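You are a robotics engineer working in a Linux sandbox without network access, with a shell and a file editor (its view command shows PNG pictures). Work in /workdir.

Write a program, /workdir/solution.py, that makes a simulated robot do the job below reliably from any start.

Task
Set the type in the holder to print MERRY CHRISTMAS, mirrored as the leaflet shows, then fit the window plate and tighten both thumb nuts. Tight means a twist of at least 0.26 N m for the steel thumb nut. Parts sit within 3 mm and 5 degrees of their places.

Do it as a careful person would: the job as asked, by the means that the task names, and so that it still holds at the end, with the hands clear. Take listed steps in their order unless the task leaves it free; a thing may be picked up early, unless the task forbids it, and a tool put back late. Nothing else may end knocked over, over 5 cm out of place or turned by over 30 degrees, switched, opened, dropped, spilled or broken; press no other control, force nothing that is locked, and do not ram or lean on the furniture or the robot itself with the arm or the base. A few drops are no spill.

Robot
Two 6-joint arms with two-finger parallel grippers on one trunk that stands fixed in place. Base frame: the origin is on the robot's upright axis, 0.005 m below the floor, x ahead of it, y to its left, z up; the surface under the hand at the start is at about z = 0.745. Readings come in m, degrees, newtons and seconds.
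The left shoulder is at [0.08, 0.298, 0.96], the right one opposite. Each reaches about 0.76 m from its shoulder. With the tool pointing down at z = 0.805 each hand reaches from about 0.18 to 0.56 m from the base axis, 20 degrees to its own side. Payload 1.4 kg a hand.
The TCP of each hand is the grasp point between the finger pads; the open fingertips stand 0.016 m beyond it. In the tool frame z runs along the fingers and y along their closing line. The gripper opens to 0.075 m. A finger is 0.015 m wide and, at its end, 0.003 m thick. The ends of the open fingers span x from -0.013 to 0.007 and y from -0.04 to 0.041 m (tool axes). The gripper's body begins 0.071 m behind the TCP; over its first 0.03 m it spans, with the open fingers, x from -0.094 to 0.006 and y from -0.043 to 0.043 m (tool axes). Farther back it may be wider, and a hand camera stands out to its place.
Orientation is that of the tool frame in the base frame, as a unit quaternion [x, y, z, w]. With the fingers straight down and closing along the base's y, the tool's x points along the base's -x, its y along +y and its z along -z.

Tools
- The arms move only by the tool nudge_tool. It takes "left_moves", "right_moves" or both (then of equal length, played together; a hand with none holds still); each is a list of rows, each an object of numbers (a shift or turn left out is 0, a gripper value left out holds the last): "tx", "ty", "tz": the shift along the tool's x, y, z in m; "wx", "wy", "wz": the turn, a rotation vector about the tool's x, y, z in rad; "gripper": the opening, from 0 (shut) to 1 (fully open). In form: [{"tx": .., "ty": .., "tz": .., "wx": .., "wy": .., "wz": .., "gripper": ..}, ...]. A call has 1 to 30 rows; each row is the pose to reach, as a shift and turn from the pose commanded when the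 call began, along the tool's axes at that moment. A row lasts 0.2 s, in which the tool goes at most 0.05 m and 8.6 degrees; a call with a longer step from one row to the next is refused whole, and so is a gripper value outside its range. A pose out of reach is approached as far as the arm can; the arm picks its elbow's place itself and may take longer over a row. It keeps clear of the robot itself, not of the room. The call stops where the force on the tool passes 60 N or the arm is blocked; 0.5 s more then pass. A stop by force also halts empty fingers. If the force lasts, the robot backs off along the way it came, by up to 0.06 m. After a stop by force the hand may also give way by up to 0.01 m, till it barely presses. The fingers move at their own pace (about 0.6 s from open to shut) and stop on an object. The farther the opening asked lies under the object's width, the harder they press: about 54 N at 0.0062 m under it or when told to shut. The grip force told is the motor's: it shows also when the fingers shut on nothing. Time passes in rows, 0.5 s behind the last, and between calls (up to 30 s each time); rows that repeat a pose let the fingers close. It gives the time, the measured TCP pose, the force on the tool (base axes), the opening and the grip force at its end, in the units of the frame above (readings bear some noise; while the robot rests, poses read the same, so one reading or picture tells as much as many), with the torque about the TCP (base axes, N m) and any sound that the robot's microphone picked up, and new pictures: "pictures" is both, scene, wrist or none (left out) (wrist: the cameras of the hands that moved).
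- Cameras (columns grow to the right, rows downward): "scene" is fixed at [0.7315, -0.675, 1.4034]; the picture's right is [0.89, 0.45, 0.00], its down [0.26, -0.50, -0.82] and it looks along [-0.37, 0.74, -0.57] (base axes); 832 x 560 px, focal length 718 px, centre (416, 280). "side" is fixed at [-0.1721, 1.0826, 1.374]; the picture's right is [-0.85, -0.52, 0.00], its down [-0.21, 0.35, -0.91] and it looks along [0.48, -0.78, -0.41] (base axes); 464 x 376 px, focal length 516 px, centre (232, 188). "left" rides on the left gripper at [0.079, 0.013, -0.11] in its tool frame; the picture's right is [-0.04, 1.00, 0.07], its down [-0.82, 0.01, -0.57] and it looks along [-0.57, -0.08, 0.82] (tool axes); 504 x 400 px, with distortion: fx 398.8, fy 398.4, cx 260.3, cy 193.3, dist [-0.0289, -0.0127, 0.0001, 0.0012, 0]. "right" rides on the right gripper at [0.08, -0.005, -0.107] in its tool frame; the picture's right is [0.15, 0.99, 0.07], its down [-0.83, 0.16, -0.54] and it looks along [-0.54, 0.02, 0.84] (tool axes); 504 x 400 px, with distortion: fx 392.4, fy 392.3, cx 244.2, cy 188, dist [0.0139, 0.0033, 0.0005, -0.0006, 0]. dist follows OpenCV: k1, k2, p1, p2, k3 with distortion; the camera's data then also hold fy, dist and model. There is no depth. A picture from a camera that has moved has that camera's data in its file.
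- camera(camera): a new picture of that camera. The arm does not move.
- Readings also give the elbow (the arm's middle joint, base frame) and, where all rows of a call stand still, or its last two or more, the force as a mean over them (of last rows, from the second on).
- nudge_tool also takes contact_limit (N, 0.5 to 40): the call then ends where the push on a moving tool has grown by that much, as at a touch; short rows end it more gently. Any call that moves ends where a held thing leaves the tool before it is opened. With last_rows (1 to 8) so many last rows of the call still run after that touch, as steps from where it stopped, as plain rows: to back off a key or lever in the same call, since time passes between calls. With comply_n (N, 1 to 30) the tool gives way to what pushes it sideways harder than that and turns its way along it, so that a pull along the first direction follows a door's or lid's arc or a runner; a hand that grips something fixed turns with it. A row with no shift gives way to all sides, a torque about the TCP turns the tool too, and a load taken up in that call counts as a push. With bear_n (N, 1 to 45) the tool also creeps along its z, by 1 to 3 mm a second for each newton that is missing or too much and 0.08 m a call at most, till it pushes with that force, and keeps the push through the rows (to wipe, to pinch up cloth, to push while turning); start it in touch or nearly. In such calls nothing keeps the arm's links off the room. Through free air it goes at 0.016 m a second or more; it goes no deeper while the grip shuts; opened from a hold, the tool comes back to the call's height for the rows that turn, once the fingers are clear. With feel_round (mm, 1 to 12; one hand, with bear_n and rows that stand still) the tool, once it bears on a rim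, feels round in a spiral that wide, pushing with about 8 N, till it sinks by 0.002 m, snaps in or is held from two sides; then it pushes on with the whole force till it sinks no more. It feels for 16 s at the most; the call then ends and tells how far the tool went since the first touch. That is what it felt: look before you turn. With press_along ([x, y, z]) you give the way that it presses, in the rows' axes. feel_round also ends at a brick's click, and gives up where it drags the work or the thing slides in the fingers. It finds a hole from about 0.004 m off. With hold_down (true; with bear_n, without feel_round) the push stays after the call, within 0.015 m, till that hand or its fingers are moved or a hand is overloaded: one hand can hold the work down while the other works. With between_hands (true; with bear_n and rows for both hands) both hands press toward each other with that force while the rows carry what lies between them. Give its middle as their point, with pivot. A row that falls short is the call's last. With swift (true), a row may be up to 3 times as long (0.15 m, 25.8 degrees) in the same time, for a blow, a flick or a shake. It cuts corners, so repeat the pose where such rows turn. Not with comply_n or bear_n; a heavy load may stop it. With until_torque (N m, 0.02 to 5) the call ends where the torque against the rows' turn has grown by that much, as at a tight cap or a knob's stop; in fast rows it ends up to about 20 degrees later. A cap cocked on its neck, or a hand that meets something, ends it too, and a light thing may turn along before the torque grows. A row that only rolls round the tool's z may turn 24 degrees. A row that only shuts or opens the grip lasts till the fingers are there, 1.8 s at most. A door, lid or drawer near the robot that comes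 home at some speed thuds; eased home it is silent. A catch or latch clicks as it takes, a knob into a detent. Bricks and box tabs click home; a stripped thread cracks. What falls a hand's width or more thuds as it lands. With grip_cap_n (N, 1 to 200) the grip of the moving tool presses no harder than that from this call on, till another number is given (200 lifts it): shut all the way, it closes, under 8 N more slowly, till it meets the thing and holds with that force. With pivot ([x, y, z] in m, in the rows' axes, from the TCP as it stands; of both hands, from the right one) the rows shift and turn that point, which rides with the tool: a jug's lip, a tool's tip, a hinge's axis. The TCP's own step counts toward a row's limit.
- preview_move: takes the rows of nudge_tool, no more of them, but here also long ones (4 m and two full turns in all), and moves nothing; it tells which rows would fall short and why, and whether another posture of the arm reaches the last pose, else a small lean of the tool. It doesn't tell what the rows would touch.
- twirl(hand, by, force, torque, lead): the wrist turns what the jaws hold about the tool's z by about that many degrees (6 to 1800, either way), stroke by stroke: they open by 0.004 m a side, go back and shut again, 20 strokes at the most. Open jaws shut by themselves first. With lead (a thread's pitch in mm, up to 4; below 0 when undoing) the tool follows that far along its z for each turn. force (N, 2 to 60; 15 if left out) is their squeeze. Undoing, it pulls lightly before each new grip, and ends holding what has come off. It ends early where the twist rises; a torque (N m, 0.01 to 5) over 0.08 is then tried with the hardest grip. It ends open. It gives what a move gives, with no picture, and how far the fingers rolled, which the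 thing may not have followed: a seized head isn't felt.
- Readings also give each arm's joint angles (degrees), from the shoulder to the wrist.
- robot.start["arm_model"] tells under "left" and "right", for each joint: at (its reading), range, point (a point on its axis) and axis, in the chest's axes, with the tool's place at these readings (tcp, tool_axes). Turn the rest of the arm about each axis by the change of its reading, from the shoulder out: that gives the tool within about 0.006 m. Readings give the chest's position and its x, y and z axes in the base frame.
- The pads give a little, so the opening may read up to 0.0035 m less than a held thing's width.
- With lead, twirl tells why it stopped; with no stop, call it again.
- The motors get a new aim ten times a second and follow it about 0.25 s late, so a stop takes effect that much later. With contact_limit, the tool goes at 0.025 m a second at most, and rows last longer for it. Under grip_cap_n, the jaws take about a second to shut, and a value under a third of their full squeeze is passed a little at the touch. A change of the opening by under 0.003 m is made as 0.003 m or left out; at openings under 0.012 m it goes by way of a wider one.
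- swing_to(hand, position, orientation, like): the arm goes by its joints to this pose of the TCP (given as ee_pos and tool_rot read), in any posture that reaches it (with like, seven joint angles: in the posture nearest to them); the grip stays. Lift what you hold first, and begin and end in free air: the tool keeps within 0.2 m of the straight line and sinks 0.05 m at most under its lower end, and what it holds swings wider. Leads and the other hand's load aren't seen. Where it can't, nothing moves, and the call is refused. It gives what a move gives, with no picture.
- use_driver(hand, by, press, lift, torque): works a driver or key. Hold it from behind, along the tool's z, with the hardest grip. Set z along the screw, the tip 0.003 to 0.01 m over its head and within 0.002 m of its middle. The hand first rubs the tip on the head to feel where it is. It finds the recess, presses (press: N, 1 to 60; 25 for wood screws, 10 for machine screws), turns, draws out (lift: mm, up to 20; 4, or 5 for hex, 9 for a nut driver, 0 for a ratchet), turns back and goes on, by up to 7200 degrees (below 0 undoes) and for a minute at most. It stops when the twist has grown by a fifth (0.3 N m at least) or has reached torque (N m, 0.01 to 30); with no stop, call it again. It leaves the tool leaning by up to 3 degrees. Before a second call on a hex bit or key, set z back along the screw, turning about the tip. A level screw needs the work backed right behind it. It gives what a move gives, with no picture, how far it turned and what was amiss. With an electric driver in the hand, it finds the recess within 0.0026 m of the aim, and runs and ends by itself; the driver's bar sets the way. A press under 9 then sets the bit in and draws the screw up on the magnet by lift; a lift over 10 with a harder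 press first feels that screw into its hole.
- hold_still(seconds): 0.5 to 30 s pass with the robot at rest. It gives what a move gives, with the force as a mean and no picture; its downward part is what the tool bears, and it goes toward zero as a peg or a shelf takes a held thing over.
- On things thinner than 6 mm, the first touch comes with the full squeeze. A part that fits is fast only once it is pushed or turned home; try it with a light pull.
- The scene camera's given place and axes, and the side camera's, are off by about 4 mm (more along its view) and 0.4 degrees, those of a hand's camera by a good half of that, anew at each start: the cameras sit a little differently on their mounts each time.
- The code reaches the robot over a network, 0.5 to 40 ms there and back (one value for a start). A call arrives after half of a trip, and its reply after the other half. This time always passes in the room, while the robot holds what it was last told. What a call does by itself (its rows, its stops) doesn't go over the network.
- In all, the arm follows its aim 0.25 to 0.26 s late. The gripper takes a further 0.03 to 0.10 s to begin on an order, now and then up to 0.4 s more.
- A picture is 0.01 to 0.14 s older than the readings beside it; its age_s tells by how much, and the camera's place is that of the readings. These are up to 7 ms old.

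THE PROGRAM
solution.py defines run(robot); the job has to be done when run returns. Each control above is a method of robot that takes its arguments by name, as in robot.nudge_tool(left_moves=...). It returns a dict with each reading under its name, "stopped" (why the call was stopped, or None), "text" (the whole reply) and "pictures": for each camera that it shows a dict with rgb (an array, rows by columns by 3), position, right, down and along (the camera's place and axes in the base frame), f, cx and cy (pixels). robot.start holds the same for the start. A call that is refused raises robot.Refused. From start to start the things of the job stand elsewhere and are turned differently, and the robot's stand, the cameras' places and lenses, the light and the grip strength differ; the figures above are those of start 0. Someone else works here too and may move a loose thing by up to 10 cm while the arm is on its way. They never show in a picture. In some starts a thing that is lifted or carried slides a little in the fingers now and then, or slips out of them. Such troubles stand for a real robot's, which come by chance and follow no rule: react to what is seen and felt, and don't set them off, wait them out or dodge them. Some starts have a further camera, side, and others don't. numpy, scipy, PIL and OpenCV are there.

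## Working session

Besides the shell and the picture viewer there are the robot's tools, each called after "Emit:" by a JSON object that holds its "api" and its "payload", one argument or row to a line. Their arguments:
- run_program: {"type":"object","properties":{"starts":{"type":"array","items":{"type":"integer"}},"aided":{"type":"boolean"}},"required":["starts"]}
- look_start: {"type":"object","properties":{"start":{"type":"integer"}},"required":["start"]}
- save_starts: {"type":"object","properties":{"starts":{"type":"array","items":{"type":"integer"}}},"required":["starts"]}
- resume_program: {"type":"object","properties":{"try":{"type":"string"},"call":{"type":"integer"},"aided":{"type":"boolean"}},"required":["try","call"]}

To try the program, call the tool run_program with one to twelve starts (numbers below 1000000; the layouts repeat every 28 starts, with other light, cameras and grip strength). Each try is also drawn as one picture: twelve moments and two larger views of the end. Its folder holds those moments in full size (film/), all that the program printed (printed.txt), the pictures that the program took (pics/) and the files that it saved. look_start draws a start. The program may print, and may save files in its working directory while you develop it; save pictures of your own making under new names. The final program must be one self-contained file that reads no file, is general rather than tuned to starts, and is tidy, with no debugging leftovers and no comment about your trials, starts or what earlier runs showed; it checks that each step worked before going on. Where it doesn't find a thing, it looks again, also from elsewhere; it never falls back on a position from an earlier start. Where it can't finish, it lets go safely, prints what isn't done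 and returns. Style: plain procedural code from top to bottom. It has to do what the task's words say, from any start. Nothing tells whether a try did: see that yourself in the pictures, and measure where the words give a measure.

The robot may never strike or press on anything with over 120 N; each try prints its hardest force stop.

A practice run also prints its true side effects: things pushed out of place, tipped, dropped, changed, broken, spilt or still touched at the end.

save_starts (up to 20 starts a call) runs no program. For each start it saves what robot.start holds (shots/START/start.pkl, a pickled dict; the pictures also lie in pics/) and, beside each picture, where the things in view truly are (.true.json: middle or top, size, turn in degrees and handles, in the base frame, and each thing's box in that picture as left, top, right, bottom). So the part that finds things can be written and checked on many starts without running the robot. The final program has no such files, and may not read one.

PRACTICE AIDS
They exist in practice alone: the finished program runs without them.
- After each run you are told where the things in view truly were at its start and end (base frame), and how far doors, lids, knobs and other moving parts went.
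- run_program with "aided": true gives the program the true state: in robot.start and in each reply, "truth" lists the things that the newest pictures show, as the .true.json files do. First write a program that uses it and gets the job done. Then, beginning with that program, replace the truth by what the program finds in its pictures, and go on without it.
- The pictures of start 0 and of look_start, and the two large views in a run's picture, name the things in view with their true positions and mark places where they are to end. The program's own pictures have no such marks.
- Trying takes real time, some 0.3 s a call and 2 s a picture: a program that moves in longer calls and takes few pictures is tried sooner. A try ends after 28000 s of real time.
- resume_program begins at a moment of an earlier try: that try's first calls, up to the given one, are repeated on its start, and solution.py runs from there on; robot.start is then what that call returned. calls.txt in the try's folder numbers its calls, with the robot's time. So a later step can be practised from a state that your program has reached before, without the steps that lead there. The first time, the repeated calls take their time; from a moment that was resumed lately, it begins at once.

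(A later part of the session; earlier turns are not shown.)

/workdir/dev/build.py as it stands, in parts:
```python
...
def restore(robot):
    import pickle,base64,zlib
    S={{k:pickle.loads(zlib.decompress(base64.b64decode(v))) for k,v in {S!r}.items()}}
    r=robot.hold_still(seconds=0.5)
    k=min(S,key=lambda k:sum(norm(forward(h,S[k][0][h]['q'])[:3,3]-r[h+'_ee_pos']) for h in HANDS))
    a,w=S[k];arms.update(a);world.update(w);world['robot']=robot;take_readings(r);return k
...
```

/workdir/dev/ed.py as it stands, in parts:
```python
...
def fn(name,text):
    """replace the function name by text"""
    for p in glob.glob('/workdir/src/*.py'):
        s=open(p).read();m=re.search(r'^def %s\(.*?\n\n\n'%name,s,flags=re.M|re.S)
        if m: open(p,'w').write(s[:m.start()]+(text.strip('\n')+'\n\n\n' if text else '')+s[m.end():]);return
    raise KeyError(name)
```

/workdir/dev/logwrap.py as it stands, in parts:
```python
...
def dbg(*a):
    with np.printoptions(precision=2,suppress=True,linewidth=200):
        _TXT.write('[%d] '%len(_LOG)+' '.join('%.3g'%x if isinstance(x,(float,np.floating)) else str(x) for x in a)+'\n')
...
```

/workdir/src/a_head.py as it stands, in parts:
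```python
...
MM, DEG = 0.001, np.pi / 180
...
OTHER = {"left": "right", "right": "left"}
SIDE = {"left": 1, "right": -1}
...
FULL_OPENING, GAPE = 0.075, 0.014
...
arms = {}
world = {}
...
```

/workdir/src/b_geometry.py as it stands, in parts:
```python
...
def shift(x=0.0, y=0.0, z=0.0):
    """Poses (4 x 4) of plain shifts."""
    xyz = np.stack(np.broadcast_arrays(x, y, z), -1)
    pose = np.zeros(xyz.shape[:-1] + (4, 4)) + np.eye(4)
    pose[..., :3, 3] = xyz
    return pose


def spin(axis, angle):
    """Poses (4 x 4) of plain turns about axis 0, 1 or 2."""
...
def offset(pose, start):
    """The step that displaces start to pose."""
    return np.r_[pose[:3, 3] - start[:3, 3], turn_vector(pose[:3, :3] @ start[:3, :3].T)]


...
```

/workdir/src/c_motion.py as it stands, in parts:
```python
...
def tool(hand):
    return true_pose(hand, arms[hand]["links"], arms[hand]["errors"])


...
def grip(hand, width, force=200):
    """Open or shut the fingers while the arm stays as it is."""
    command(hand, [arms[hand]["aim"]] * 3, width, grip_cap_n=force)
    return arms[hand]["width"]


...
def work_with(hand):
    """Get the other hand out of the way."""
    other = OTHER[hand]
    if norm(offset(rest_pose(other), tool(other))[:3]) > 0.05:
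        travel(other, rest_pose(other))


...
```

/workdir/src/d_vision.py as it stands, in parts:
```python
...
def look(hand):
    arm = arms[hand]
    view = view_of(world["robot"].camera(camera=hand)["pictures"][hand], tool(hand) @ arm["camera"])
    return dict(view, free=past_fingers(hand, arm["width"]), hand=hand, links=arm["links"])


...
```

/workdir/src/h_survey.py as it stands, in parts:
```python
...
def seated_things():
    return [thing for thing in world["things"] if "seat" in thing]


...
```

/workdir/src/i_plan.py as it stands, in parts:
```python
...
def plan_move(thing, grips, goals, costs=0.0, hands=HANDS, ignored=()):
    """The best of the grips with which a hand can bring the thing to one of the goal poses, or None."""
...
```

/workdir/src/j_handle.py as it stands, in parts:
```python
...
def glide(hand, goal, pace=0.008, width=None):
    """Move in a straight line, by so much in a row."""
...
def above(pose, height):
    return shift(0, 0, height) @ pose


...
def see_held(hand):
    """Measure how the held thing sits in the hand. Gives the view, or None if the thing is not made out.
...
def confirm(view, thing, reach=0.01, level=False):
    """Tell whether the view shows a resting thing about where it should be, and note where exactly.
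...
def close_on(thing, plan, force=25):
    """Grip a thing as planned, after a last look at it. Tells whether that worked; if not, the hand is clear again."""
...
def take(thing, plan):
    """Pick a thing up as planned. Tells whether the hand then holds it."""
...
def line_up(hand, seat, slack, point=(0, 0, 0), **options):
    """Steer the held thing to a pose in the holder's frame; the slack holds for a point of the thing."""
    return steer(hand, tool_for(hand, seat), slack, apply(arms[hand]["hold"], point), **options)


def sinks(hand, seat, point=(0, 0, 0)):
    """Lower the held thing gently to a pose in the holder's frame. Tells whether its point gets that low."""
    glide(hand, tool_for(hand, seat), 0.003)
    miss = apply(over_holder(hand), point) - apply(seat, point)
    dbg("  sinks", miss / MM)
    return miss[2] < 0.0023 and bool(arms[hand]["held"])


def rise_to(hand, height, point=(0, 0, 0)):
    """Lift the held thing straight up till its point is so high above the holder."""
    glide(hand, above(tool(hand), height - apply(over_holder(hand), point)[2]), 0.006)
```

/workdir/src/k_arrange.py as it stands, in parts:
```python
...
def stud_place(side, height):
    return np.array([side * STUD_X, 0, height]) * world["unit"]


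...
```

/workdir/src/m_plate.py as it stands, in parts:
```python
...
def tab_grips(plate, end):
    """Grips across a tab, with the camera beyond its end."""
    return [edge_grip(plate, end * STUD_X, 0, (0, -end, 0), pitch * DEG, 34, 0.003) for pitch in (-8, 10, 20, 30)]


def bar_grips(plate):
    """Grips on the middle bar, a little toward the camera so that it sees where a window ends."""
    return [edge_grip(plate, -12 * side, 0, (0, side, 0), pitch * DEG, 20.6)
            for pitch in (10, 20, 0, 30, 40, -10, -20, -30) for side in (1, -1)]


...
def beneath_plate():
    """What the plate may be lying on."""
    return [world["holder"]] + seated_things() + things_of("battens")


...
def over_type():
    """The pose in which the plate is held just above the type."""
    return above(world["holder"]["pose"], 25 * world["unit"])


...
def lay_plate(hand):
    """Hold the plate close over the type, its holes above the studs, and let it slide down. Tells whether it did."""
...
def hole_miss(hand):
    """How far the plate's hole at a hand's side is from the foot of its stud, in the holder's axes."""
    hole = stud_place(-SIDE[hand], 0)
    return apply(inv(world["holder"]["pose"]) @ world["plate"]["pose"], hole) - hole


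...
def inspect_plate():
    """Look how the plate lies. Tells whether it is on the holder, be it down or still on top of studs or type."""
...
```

```bash
cd /workdir && sed -n 848,980p runs/034_start21/dbg.txt | cut -c1-130
```

```text
[958] TAKE plate None [681.56  17.55 760.69] left 1.07 to [540. 240. 748.] lean 35.6
[961]   confirm plate 0.692 [ 3.26 -0.04 -1.4  -0.81 -0.46 -0.85]
[963]    steer [ 0.34  0.98 -2.88  0.1   0.48 -0.13]
[964]    steer [-0.13 -0.09 -2.95 -0.33  0.6   0.01]
[965]    steer [-1.    1.03 -3.14 -0.04  0.74  0.07]
[965]    steer [-1.    1.03 -3.14 -0.04  0.74  0.07]
[966]    steer [-1.38  0.45 -3.74 -0.18  0.87 -0.06]
[967]    steer [-1.22  0.71 -2.53 -0.16  0.65  0.  ]
[968]    steer [-0.25  0.02 -1.93 -0.3   0.42 -0.14]
[968]   before closing [-21.84  70.41 -43.49 -64.    16.39  20.2 ] False
[969]   gripped 14.7 15.8
[972]   held 0.719 [ 1.31 -1.19 -0.53 -0.07  0.1   0.94]
[976]   confirm plate 0.759 [ 9.64 -0.   -1.13  0.35 -0.17  0.01]
[976] MARK shunted
[976] TAKE plate None [549.63 239.99 748.85] left 0.106 to [365.91   0.24 784.27] lean 0.389
[978]   confirm plate 0.694 [-2.73  0.93  0.66  0.05  0.43  0.49]
[980]    steer [-0.81  0.98  1.02  0.11  0.09  0.25]
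[981]   before closing [-10.27  67.95 -40.25 -30.27   1.51 -37.4 ] False
[982]   gripped 19.2 20.3
[985]   held 0.562 [ 2.4  -1.31  2.67  0.93  0.15  0.35]
[985]   confirm holder 0.556 [ 0.19 -0.2   0.4   0.3  -0.58  0.24]
[985]   plate over [ 0.84 -3.27 39.15 -1.52 -0.4  -0.36]
[985]    steer [  3.08   1.48 -10.51   0.7   -1.41   0.36]
[986]    steer [-0.85 -0.77 -0.13 -0.8  -0.11 -0.19]
[987]    steer [-0.88 -0.72 -0.12 -0.78 -0.14 -0.01]
[988]    steer [-0.42 -0.31 -0.05 -0.65 -0.28 -0.01]
[989]    steer [-0.4  -0.29 -0.04 -0.64 -0.29 -0.01]
[990]   held 0.573 [ 1.07 -0.02 -0.3  -0.3  -0.14 -0.03]
[990]   confirm holder 0.615 [-0.19 -1.95 -0.03 -0.08 -0.18 -0.12]
[990]   plate over [-3.09  1.08 29.   -0.02  0.66  0.14]
[990]    steer [-0.42 -3.24 -3.34 -0.65 -0.15 -0.15]
[991]    steer [ 0.78 -0.6  -1.98  0.09 -0.7   0.26]
[992]    steer [-0.47 -0.88 -2.03 -0.06 -0.26 -0.22]
[993]    steer [-0.09  0.18 -1.8   0.24 -0.44 -0.04]
[994]    steer [-0.61  0.77 -1.7   0.37 -0.33 -0.04]
[995]    steer [ 1.52 -1.66  0.   -0.23 -0.86 -0.05]
[996]    steer [ 0.57 -0.58  0.19  0.01 -0.65 -0.04]
[997]   held 0.571 [-0.58  0.07  0.14  0.37  0.14 -0.01]
[997]   confirm holder 0.634 [-0.   -0.22 -0.26 -0.05  0.01  0.08]
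[997]   plate over [-0.3  -0.34 25.6  -0.99  0.3  -0.03]
[997]    steer [ 0.4  -0.23 -0.92 -0.1  -1.03  0.03]
[998]    steer [-1.06 -0.31 -1.05 -0.43 -0.34 -0.01]
[999]    steer [ 0.12 -0.13 -0.96 -0.33 -0.68 -0.01]
[1001] MARK plate
[1003] sight 0.717 [ 0.71  2.42 -0.69 -0.56  0.26 -0.25]
[1003]   PLATE [0.39 0.66 0.65 0.45 0.42] [ 5.21  1.74 16.35  0.06  0.   -0.25]
[1003] EASE left [ 5.21  2.24 16.36] [ 5.21  1.25 16.34]
[1005]   confirm plate 0.634 [-3.87 -5.58  5.38  0.76 -0.01  0.67]
[1007]    steer [-2.06  2.16 -2.94  0.25  0.35  0.15]
[1008]    steer [ 0.81 -0.98 -0.93 -0.57 -0.29 -0.02]
[1008]   before closing [-43.76  40.68   6.04 -42.26   6.32 -34.9 ] False
[1009]   gripped 33.3 33.6
[1011]   held 0.447 [ 0.16 -0.28  3.27  0.54  2.55 -0.21]
[1011]   confirm holder 0.425 [-1.06 -2.28 -0.79  0.58 -0.02  0.09]
[1011]    steer [-0.13  9.61 -4.41 -0.33 -0.11 -0.31]
[1012]    steer [-4.86  2.82 -0.68  0.72  0.78  0.07]
[1013]    steer [ 0.34  0.96 -0.63  0.39 -0.51 -0.2 ]
[1014]    steer [-0.14  0.53 -0.71  0.31 -0.45 -0.02]
[1015]    steer [-0.27  0.65 -0.62  0.34 -0.42 -0.02]
[1016]    steer [-0.35  0.55 -0.63  0.33 -0.41 -0.04]
[1017]   sinks [6.77 2.08 8.41]
[1019]   held 0.344 [ 0.08  0.44  0.06 -0.02  0.11 -0.21]
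[1019]   confirm holder 0.372 [-0.63 -1.55  0.32  0.29  0.18 -0.25]
[1019]    steer [-7.72 10.12 -2.58  5.28  2.44 -0.33]
[1020]    steer [-0.18  1.05 -1.5   0.19  0.23 -0.22]
[1021]    steer [-0.28  1.   -1.43  0.19  0.19 -0.04]
[1022]    steer [-0.1   0.56  0.06  0.02  0.11 -0.04]
[1023]    steer [-0.13  0.53  0.05  0.01  0.12 -0.03]
[1024]    steer [-0.15  0.51  0.04  0.01  0.12 -0.03]
[1025]   sinks [7.19 3.07 7.82]
[1027]   held 0.364 [-2.31 -0.91  3.09 -0.45  1.02  0.29]
[1027]   confirm holder 0.392 [ 0.51  0.64 -0.01  0.13  0.23  0.1 ]
[1027]    steer [-5.51 10.61 -2.51  4.16  2.78  0.35]
[1028]    steer [-0.47  1.13 -1.73  0.15  0.32 -0.19]
[1029]    steer [-0.48  0.84 -0.3   0.06  0.16  0.19]
[1030]    steer [-0.45  0.82 -0.31  0.05  0.18  0.11]
[1031]    steer [-0.41  0.67 -0.37 -0.03  0.27 -0.18]
[1032]    steer [-0.43  0.7  -0.36 -0.01  0.25 -0.1 ]
[1033]   sinks [6.96 2.86 6.73]
[1035]   held 0.39 [ 2.03 -0.32  2.64 -0.48  1.49  0.18]
[1035]   confirm holder 0.376 [-0.11  0.26  0.07  0.18  0.21  0.06]
[1035]    steer [-9.58  6.25 -3.49  4.09  2.51  1.19]
[1036]    steer [ 0.63 -0.12 -1.27  0.    0.07 -0.23]
[1037]    steer [-1.87  1.71 -0.57  0.46  0.52  0.24]
[1038]    steer [-1.27  1.33 -0.46  0.33  0.4   0.07]
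[1039]    steer [-0.98  1.07 -0.55  0.27  0.33  0.07]
[1040]    steer [-0.58  0.79 -0.65  0.2   0.27 -0.03]
[1041]   sinks [7.68 3.75 6.71]
[1043]   held 0.396 [ 0.19  0.01  0.74 -0.53  0.41 -0.02]
[1043]   confirm holder 0.387 [ 0.05  0.16 -0.01  0.05  0.12 -0.09]
[1043]    steer [-5.82  7.81 -3.84  4.61  3.03  0.01]
[1044]    steer [ 2.23 -1.36  0.27  0.59 -0.8  -0.04]
[1045]    steer [-1.52  2.92  0.88  0.8   0.72 -0.16]
[1046]    steer [-0.59  1.19  0.33  0.36  0.52 -0.07]
[1047]    steer [-0.37  0.34  0.06  0.17  0.41  0.24]
[1048]   sinks [7.31 3.27 6.74]
[1050]   held 0.399 [-0.01  0.1  -0.41  0.03 -0.13 -0.04]
[1050]   confirm holder 0.381 [-0.52 -0.84  0.14 -0.04 -0.21 -0.07]
[1050]    steer [-9.52 13.31 -3.96  5.38  2.18  0.12]
[1051]    steer [-0.75 -0.48 -0.69  0.25  0.15 -0.35]
[1052]    steer [ 0.37  1.39 -0.19  0.9  -0.4   0.16]
[1053]    steer [ 0.45  1.02 -0.32  0.77 -0.36 -0.01]
[1054]    steer [ 0.09  0.8  -0.43  0.69 -0.26 -0.  ]
[1055]    steer [-0.11  0.58 -0.49  0.62 -0.19  0.01]
[1056]   sinks [8.92 4.17 6.75]
[1058]   held 0.4 [ 0.01  0.06  0.35 -0.01  0.19 -0.01]
[1058]   confirm holder 0.359 [ 0.33  0.14 -0.18 -0.03  0.09  0.12]
[1058]    steer [-7.87  4.98 -4.38  5.27  2.55  0.48]
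[1059]    steer [ 1.02 -0.71 -1.12 -0.06 -0.08 -0.35]
[1060]    steer [-0.74  2.31 -0.17  0.74  0.1   0.21]
[1061]    steer [-0.61  2.06 -0.3   0.59  0.16  0.2 ]
[1062]    steer [-0.66  1.75 -0.45  0.42  0.32 -0.17]
[1063]    steer [-0.5   1.13 -0.63  0.26  0.26 -0.07]
[1064]   sinks [7.6  3.67 7.45]
[1066] MARK plate
[1068] sight 0.467 [ 1.4   2.65 -0.95 -0.46 -0.66  0.04]
[1068]   PLATE [0.33 0.6  0.66 0.37 0.45] [ 9.56  4.58 21.66  0.04  0.02  0.05]
[1069] EASE right [ 9.56  4.67 21.63] [ 9.56  4.49 21.7 ]
[1071]   confirm plate 0.567 [-1.41  1.93  0.38 -0.23 -0.01 -0.01]
[1073]    steer [ 0.18 -0.01  0.41 -0.04  0.02  0.  ]
[1073]   before closing [ 36.99  42.41   3.62 -42.19  -5.7   64.1 ] False
[1074]   gripped 33.3 33.6
[1076]   held 0.327 [ 0.98  0.92  0.29 -0.17 -0.23 -0.3 ]
[1076]   confirm holder 0.249 [-1.14  0.42  0.43 -0.07 -0.21  0.03]
[1076]    steer [-6.38  5.2  -3.6  -0.82  0.1  -1.52]
[1077]    steer [ 0.2  -2.26 -2.53 -0.93  0.55  0.3 ]
[1078]    steer [-0.16 -1.45 -1.85 -0.54  0.63  0.06]
[1079]    steer [-0.13 -1.38 -1.89 -0.51  0.57 -0.04]
[1080]    steer [-0.12 -0.75 -1.33 -0.33  0.63  0.03]
[1081]    steer [-0.35 -0.5  -1.33 -0.24  0.7   0.02]
[1082]   sinks [-3.81  1.46  7.03]
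[1084] MARK plate
[1086] sight 0.476 [ 1.07  0.87 -1.6   0.4  -0.17  0.35]
```

```bash
cd /workdir && for d in runs/034_*; do echo $d; grep -E "plate over|PLATE|EASE" $d/dbg.txt | head -4 | cut -c1-120; done
```

```text
runs/034_start11
[821]   plate over [-4.34 -1.8  40.35 -0.64  0.51  1.46]
[826]   plate over [-0.97 -1.04 28.89  1.15 -1.02 -0.18]
[831]   plate over [ 1.62  1.73 25.05  0.32  0.47  0.16]
[837]   PLATE [0.55 0.27 0.33 0.4  0.35] [-1.68 -0.31  0.04  0.03  0.02 -0.53]
runs/034_start13
[835]   plate over [-0.4  -4.36 43.26 -0.93 -0.11 -0.86]
[842]   plate over [-1.22 -0.16 31.14 -0.06  1.04  0.08]
[849]   plate over [ 0.62 -0.96 27.82 -0.    0.6  -0.22]
[856]   PLATE [0.54 0.33 0.51 0.42 0.41] [ 0.44 -0.9   0.02  0.01 -0.01 -0.1 ]
runs/034_start15
[1004]   plate over [ 8.27 -4.51 41.19  0.65  0.59 -1.62]
[1009]   plate over [-2.03  2.21 28.49  0.15 -0.18  0.36]
[1014]   plate over [ 1.36 -2.17 23.22  2.18  0.   -0.04]
[1020]   PLATE [0.57 0.35 0.32 0.32 0.29] [-0.12 -0.26 -0.03 -0.04  0.01 -0.09]
runs/034_start18
[922]   plate over [ 0.74 -3.79 42.37  0.71  0.95 -1.5 ]
[929]   plate over [-3.06  0.05 28.31  2.55  0.5   0.44]
[934]   plate over [ 0.84  0.32 25.09  1.85  0.02  0.01]
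[942]   PLATE [0.63 0.26 0.44 0.49 0.47] [-0.92 -0.15  0.04  0.03  0.01 -0.01]
runs/034_start2
[934]   plate over [ 2.81 -5.92 45.93  0.24  0.3  -0.23]
[939]   plate over [-2.01  0.82 32.74  1.9   0.55  0.1 ]
[942]   plate over [-0.03  0.02 28.53  0.75 -0.24  0.  ]
[952]   PLATE [0.61 0.32 0.44 0.48 0.48] [-1.86 -0.06  0.11  0.05  0.01  0.04]
runs/034_start20
[919]   plate over [-6.59 -3.81 44.37 -2.23  0.43  0.9 ]
[926]   plate over [-2.15  1.64 31.32  1.45  0.3  -0.15]
[928]   plate over [ 0.38 -0.05 25.53  3.11  0.03 -0.2 ]
[934]   PLATE [0.53 0.33 0.33 0.41 0.45] [-0.44 -0.27  0.02  0.01  0.02 -0.37]
runs/034_start21
[985]   plate over [ 0.84 -3.27 39.15 -1.52 -0.4  -0.36]
[990]   plate over [-3.09  1.08 29.   -0.02  0.66  0.14]
[997]   plate over [-0.3  -0.34 25.6  -0.99  0.3  -0.03]
[1003]   PLATE [0.39 0.66 0.65 0.45 0.42] [ 5.21  1.74 16.35  0.06  0.   -0.25]
runs/034_start23
[891]   plate over [ 4.37 -3.2  40.13 -0.35 -0.03  1.22]
[896]   plate over [-1.86 -0.07 28.61  1.18  0.46 -0.03]
[900]   plate over [ 0.42  0.78 25.19  3.63 -0.14 -0.7 ]
[906]   PLATE [0.36 0.64 0.63 0.33 0.4 ] [-6.33  3.92 16.32  0.1   0.01  0.78]
runs/034_start4
[886]   plate over [-4.78 -5.37 41.11 -0.87  0.24  0.84]
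[889]   plate over [ 1.32  0.65 30.38  2.3  -0.35 -0.3 ]
[891]   plate over [ 0.64  0.13 27.43  0.79  0.63 -0.09]
[901]   PLATE [0.61 0.36 0.36 0.31 0.38] [-1.24  0.43 -0.05  0.05 -0.05  0.04]
runs/034_start8
[855]   plate over [-2.83  0.05 40.87  0.9  -0.3   0.82]
[862]   plate over [ 1.07 -0.32 28.69 -0.97 -0.39 -0.04]
[868]   plate over [-0.28  0.95 25.76 -2.53 -0.46  0.08]
[875]   PLATE [0.56 0.37 0.23 0.31 0.34] [-0.54  1.4   0.02  0.02  0.   -0.03]
```

```bash
cd /workdir && cat dev/r1.py dev/build.py dev/ed.py; cat dev/devhead.py 2>/dev/null | head -80; ls dev; grep -n "MARK" runs/034_start21/dbg.txt | tail -12
```

```text
def undo_test():
    work_with('left');see_holder()
    for h in HANDS: nut_is_on(h)
    work_with('left')
    if not all(stand_on_plate(h) for h in HANDS): return
    for h in HANDS:
        press(h,1);axis=pads_of(h)+[0,0,0.004];first,last=stroke_ends(h)
        for yaw in (last+90*DEG,last+20*DEG): grasp_nut(h,axis,yaw);axis=centre_on(h,axis)
        out=[];y0=yaw_of(h)
        for k in range(16):
            t=press(h,4,-0.65);out.append('%.0f:%.2f'%((yaw_of(h)-y0)/DEG,-t))
            if k>2 and t>-0.2: break
        print('undo',h,*out)
        press(h,0);open_round_nut(h);roll_to(h,axis,-10*DEG*SIDE[h]);hold_down(h)
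    for h in HANDS: press(h,0);open_round_nut(h);glide(h,above(tool(h),0.045),0.012)
def run(robot):
    restore(robot);world.setdefault('failed',[])
    for h in HANDS: arms[h].setdefault('unsure',False)
    for n in things_of('nut'): n['shape']=nut_shape(world['unit'])
    if plate_is_laid() and not inspect_plate(): find_again(world['plate']);inspect_plate()
    if 'seat' not in world['plate']: fit_plate();print('plate');mark('plate on')
    tighten_nuts();print('tight',[np.round(nut_of(h)['twists'],2).tolist() for h in HANDS])
    clear_hands();mark('end')
    undo_test()
    clear_hands()
"""build.py [final] [extra.py] [state=RUN:CALL ...]"""
import sys,glob,re,pickle,base64,zlib
s=''.join(open(f).read() for f in sorted(glob.glob('/workdir/src/*.py')))
if 'final' in sys.argv:
    s=re.sub(r'^ *(dbg|mark)\(.*\n','',s,flags=re.M).rstrip()+'\n'
else:
    S={}
    for a in sys.argv[1:]:
        if a.startswith('state='):
            r,c=a[6:].split(':');S[a[6:]]=base64.b64encode(zlib.compress(pickle.load(open(f'/workdir/runs/{r}/log.pkl','rb'))[2][int(c)]))
        else: s+=open(a).read()
    if S: s+=f'''
def restore(robot):
    import pickle,base64,zlib
    S={{k:pickle.loads(zlib.decompress(base64.b64decode(v))) for k,v in {S!r}.items()}}
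    r=robot.hold_still(seconds=0.5)
    k=min(S,key=lambda k:sum(norm(forward(h,S[k][0][h]['q'])[:3,3]-r[h+'_ee_pos']) for h in HANDS))
    a,w=S[k];arms.update(a);world.update(w);world['robot']=robot;take_readings(r);return k
'''
    s+=open('/workdir/dev/logwrap.py').read()
compile(s,'solution.py','exec');open('/workdir/solution.py','w').write(s);print(len(s.splitlines()),'lines')
import glob,re
def path(k): return glob.glob(f'/workdir/src/{k}_*.py')[0]
def sub(k,*pairs):
    s=open(path(k)).read()
    for a,b in zip(pairs[::2],pairs[1::2]):
        assert a in s,(k,a);s=s.replace(a,b)
    open(path(k),'w').write(s)
def fn(name,text):
    """replace the function name by text"""
    for p in glob.glob('/workdir/src/*.py'):
        s=open(p).read();m=re.search(r'^def %s\(.*?\n\n\n'%name,s,flags=re.M|re.S)
        if m: open(p,'w').write(s[:m.start()]+(text.strip('\n')+'\n\n\n' if text else '')+s[m.end():]);return
    raise KeyError(name)
G0.pkl
G18.pkl
G2.pkl
G21.pkl
G24.pkl
G7.pkl
O0.pkl
O15.pkl
O2.pkl
O21.pkl
O24.pkl
O5.pkl
P0.pkl
P18.pkl
P2.pkl
P21.pkl
P24.pkl
P7.pkl
b1.py
b2.py
b3.py
b4.py
b5.py
body.pkl
build.py
e1.py
e10.py
e11.py
e12.py
e13.py
e14.py
e15.py
e2.py
e3.py
e4.py
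e5.py
e6.py
e7.py
e8.py
e9.py
ed.py
f1.py
f2.py
f3.py
f4.py
f5.py
f6.py
f7.py
f8.py
f9.py
fr.py
g.sh
g1.py
g10.py
g11.py
g12.py
g13.py
g14.py
g15.py
g16.py
g2.py
g3.py
g4.py
g5.py
g6.py
g7.py
g8.py
g9.py
glyphs.pkl
gridfit.py
h1.py
h2.py
h3.py
h4.py
jt.py
k1.py
k10.py
k11.py
k2.py
k3.py
k4.py
k5.py
k6.py
k7.py
k8.py
k9.py
kin.py
lib.py
logwrap.py
m1.py
mock.py
mont.py
names.py
pics.py
plot.py
r1.py
r2.py
r3.py
r4.py
s.sh
show.sh
sum.sh
t1.py
t2.py
t3.py
t4.py
t5.py
t6.py
t7.py
t8.py
t9.py
tr.py
u1.py
u2.py
u3.py
u4.py
u5.py
891:[1001] MARK plate
962:[1066] MARK plate
979:[1084] MARK plate
1051:[1151] MARK plate
1069:[1180] MARK plate
1074:[1184] MARK fitting the plate
1093:[1205] MARK nut
1104:[1220] MARK shunted
1125:[1242] MARK nut
1472:[1767] MARK screwed
1473:[1773] MARK tightening the thumb nuts
1474:[1779] MARK end
```

```bash
cd /workdir && cat > dev/e16.py <<'EOF'
from ed import *
fn('ease_plate','''
def ease_plate(hand):
    """Lift the plate's end at the hand's side a little, and lower it again with its hole over the stud."""
    holder, plate, unit, end = world["holder"], world["plate"], world["unit"], -SIDE[hand]
    hole, far = stud_place(end, 0), hole_miss(OTHER[hand])
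    aims = [(0.3, 0), (1.8, 0), (0.3, 1.4), (0.3, -1.4), (-1.3, 0), (3.3, 0), (-2.8, 0)]

    def at(outward, across, up):
        tilt, yaw = np.array([far[2] - up * unit, across * MM - far[1]]) / (2 * hole[0])
        return shift(*hole + [end * outward * MM, across * MM, up * unit]) @ spin(2, yaw) @ spin(1, tilt) @ shift(*-hole)

    def hover(aim):
        rise_to(hand, 26 * unit, hole)
        view = see_held(hand)
        if view:
            confirm(view, holder, 0.006)
        if arms[hand]["held"]:
            line_up(hand, at(*aim, 24), (0.0005, 0.0012, 1 * DEG, 0.3 * DEG), hole, tries=5, touching=True)
        return bool(arms[hand]["held"])

    plan = plan_move(plate, tab_grips(plate, end), plate["pose"][None], hands=[hand], ignored=[holder] + seated_things())
    work_with(hand)
    dbg("EASE", hand, hole_miss(hand) / MM, far / MM)
    if plan and close_on(plate, plan):
        arms[hand]["held"] = plate
        for aim in aims if abs(far[1]) < 0.003 else ():
            if not hover(aim) or sinks(hand, at(*aim, 11), hole):
                break
        else:
            hover(aims[0])
        let_go(hand)
''')
EOF
cd dev && python e16.py && cd .. && cat > dev/r4.py <<'EOF'
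def let_go(hand, gape=GAPE):
    pose, arms[hand]["held"] = tool(hand), None
    def rep(t):
        look(hand); print(t, np.round(offset(tool(hand),pose)/np.repeat((MM,DEG),3),1), round(arms[hand]['width']/MM,1))
    rep('before')
    grip(hand, arms[hand]["width"] + gape)
    rep('open')
    glide(hand, above(pose, 0.008), 0.012)
    rep('up8')
    glide(hand, above(pose, 0.045), 0.012)
    rep('up')
def run(robot):
    restore(robot)
    plate=world['plate']
    plan = plan_move(plate, bar_grips(plate), over_type()[None], ignored=beneath_plate())
    take(plate, plan) and lay_plate(plan["hand"])
    inspect_plate()
EOF
grep -n "MARK" runs/034_start23/dbg.txt | sed -n '/setting the/,+3p'; python dev/build.py dev/r4.py state=034_start21:976
```

```text
757:[861] MARK setting the type
771:[878] MARK shunted
802:[904] MARK plate
819:[922] MARK plate
2664 lines
```

Emit:
{"api": "resume_program", "payload": {
  "try": "034_start21",
  "call": 976,
  "aided": true
}}

```text
start 21: the program ran to its end; ended at 1857 s after 33 calls; force stops 0; side effects: none; picture: runs/042_start21/film.png
truly, at the start (base frame, m): wooden type holder middle [0.542, -0.008, 0.76], turned -76.0 degrees; snowflake type block middle [0.332, 0.225, 0.748], turned -140.0 degrees; letter m type block middle [0.48, -0.168, 0.756], turned 128.0 degrees; letter e type block middle [0.474, 0.202, 0.756], turned -173.0 degrees; letter r type block middle [0.334, -0.004, 0.748], turned -157.0 degrees; letter r type block middle [0.465, -0.23, 0.742], turned 40.0 degrees; letter y type block middle [0.735, -0.225, 0.756], turned 34.0 degrees; snowflake type block middle [0.374, -0.052, 0.748], turned -3.0 degrees; letter c type block middle [0.555, 0.244, 0.756], turned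 -153.0 degrees; letter h type block middle [0.538, -0.402, 0.745], turned -169.0 degrees; letter r type block middle [0.389, 0.022, 0.745], turned -67.0 degrees; letter i type block middle [0.35, -0.099, 0.748], turned 101.0 degrees; letter s type block middle [0.281, 0.081, 0.748], turned 159.0 degrees; letter t type block middle [0.42, -0.119, 0.745], turned 113.0 degrees; letter m type block middle [0.55, 0.154, 0.756], turned -163.0 degrees; letter a type block middle [0.55, -0.33, 0.756], turned 73.0 degrees
truly, at the end (base frame, m): wooden type holder middle [0.368, -0.002, 0.752], turned -78.0 degrees; snowflake type block middle [0.399, -0.049, 0.761], turned 102.0 degrees; letter m type block middle [0.396, -0.033, 0.761], turned -78.0 degrees; letter e type block middle [0.392, -0.016, 0.761], turned -78.0 degrees; letter r type block middle [0.388, 0.002, 0.761], turned -78.0 degrees; letter r type block middle [0.355, -0.041, 0.761], turned -78.0 degrees; letter y type block middle [0.381, 0.037, 0.761], turned -78.0 degrees; snowflake type block middle [0.378, 0.053, 0.761], turned 102.0 degrees; letter c type block middle [0.363, -0.074, 0.761], turned -78.0 degrees; letter h type block middle [0.359, -0.058, 0.761], turned 101.0 degrees; letter r type block middle [0.385, 0.02, 0.761], turned -78.0 degrees; letter i type block middle [0.352, -0.024, 0.761], turned -79.0 degrees; letter s type block middle [0.334, 0.062, 0.761], turned -78.0 degrees; letter t type block middle [0.344, 0.012, 0.761], turned -78.0 degrees; letter m type block middle [0.341, 0.029, 0.761], turned -78.0 degrees; letter a type block middle [0.338, 0.045, 0.761], turned -78.0 degrees
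before [0. 0. 0. 0. 0. 0.] 19.2
open [ 0. -0.  0. -0. -0.  0.] 24.1
up8 [-0.6  0.5  6.4  0.2  0.2  0. ] 24.1
up [-0.7  0.2 45.4  0.2  0.2  0. ] 24.1
real 39 cpu 1 MB 133
```

```bash
cd /workdir && cat runs/042_start21/dbg.txt | cut -c1-120 | tail -12; ls runs/042_start21/pics; cat dev/pics.py; tail -14 runs/042_start21/calls.txt | cut -c1-100
```

```text
[18]    steer [-0.54  0.02 -2.12  0.02  0.26 -0.09]
[19]    steer [-0.4  -0.29 -1.03 -0.07  0.19  0.09]
[20]    steer [-0.07  0.03 -0.98  0.02  0.13 -0.19]
[21]    steer [-0.24 -0.   -0.98  0.02  0.13  0.09]
[22]   held 0.58 [ 0.09  0.03 -0.    0.15 -0.02 -0.01]
[22]   confirm holder 0.602 [ 0.18 -0.16  0.25 -0.07 -0.11  0.06]
[22]   plate over [-0.19  0.17 26.4  -0.12  0.03 -0.15]
[22]    steer [-0.11 -0.23 -1.72 -0.01 -0.12  0.15]
[23]    steer [-0.62  0.49 -1.03  0.12 -0.01 -0.03]
[24]    steer [ 0.33 -0.29 -1.14 -0.04 -0.24 -0.03]
[33] sight 0.717 [ 0.71  1.27 -0.81 -0.55  0.2  -0.32]
[33]   PLATE [0.38 0.66 0.65 0.44 0.41] [ 4.56  1.21 16.34  0.07  0.02 -0.4 ]
1041_left.json
1041_left.png
1044_left.json
1044_left.png
1052_left.json
1052_left.png
1058_left.json
1058_left.png
1064_left.json
1064_left.png
1067_left.json
1067_left.png
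1069_left.json
1069_left.png
1071_left.json
1071_left.png
1073_left.json
1073_left.png
1075_left.json
1075_left.png
"""pics.py run out cols scale call..."""
from lib import *
L=Log(sys.argv[1]);cols,sc=int(sys.argv[3]),float(sys.argv[4]);ims=[]
ids=[]
for a in sys.argv[5:]:
    if '-' in a: lo,hi=map(int,a.split('-'));ids+=[i for i in range(lo,min(hi+1,len(L.calls))) if L.calls[i][0]=='camera']
    else: ids.append(max(i for i in range(int(a)+1) if L.calls[i][0]=='camera'))
for i in ids:
    h,p=L.pic(i);im=cv2.resize(cv2.convertScaleAbs(p['rgb'][...,::-1],alpha=1.25),None,fx=sc,fy=sc,interpolation=cv2.INTER_AREA if sc<1 else cv2.INTER_CUBIC);cv2.putText(im,f'{i} {h}',(3,14),0,0.5,(0,255,255),1);ims.append(im)
H=max(i.shape[0] for i in ims);W=max(i.shape[1] for i in ims);M=np.zeros(((len(ims)+cols-1)//cols*H,cols*W,3),np.uint8)
for k,i in enumerate(ims): M[k//cols*H:k//cols*H+i.shape[0],k%cols*W:k%cols*W+i.shape[1]]=i
cv2.imwrite(sys.argv[2],M,[cv2.IMWRITE_JPEG_QUALITY,92])
996 1844.1 s nudge_tool
997 1845.2 s nudge_tool
998 1845.2 s camera
999 1846.5 s nudge_tool
1000 1847.6 s nudge_tool
1001 1847.7 s camera
1002 1848.8 s nudge_tool
1003 1848.8 s camera
1004 1850.2 s nudge_tool
1005 1850.2 s camera
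1006 1852.1 s nudge_tool
1007 1852.1 s camera
1008 1856.7 s nudge_tool
1009 1856.7 s camera
```

```bash
cd /workdir && python -c "
import cv2,numpy as np
f=[cv2.resize(cv2.imread(f'runs/042_start21/pics/{n}_left.png'),None,fx=1.3,fy=1.3,interpolation=cv2.INTER_CUBIC) for n in (1052,1067,1069,1071,1073,1075)]
cv2.imwrite('/tmp/a.jpg',np.vstack([np.hstack(f[:3]),np.hstack(f[3:])]))"
```

```text
(no output)
```

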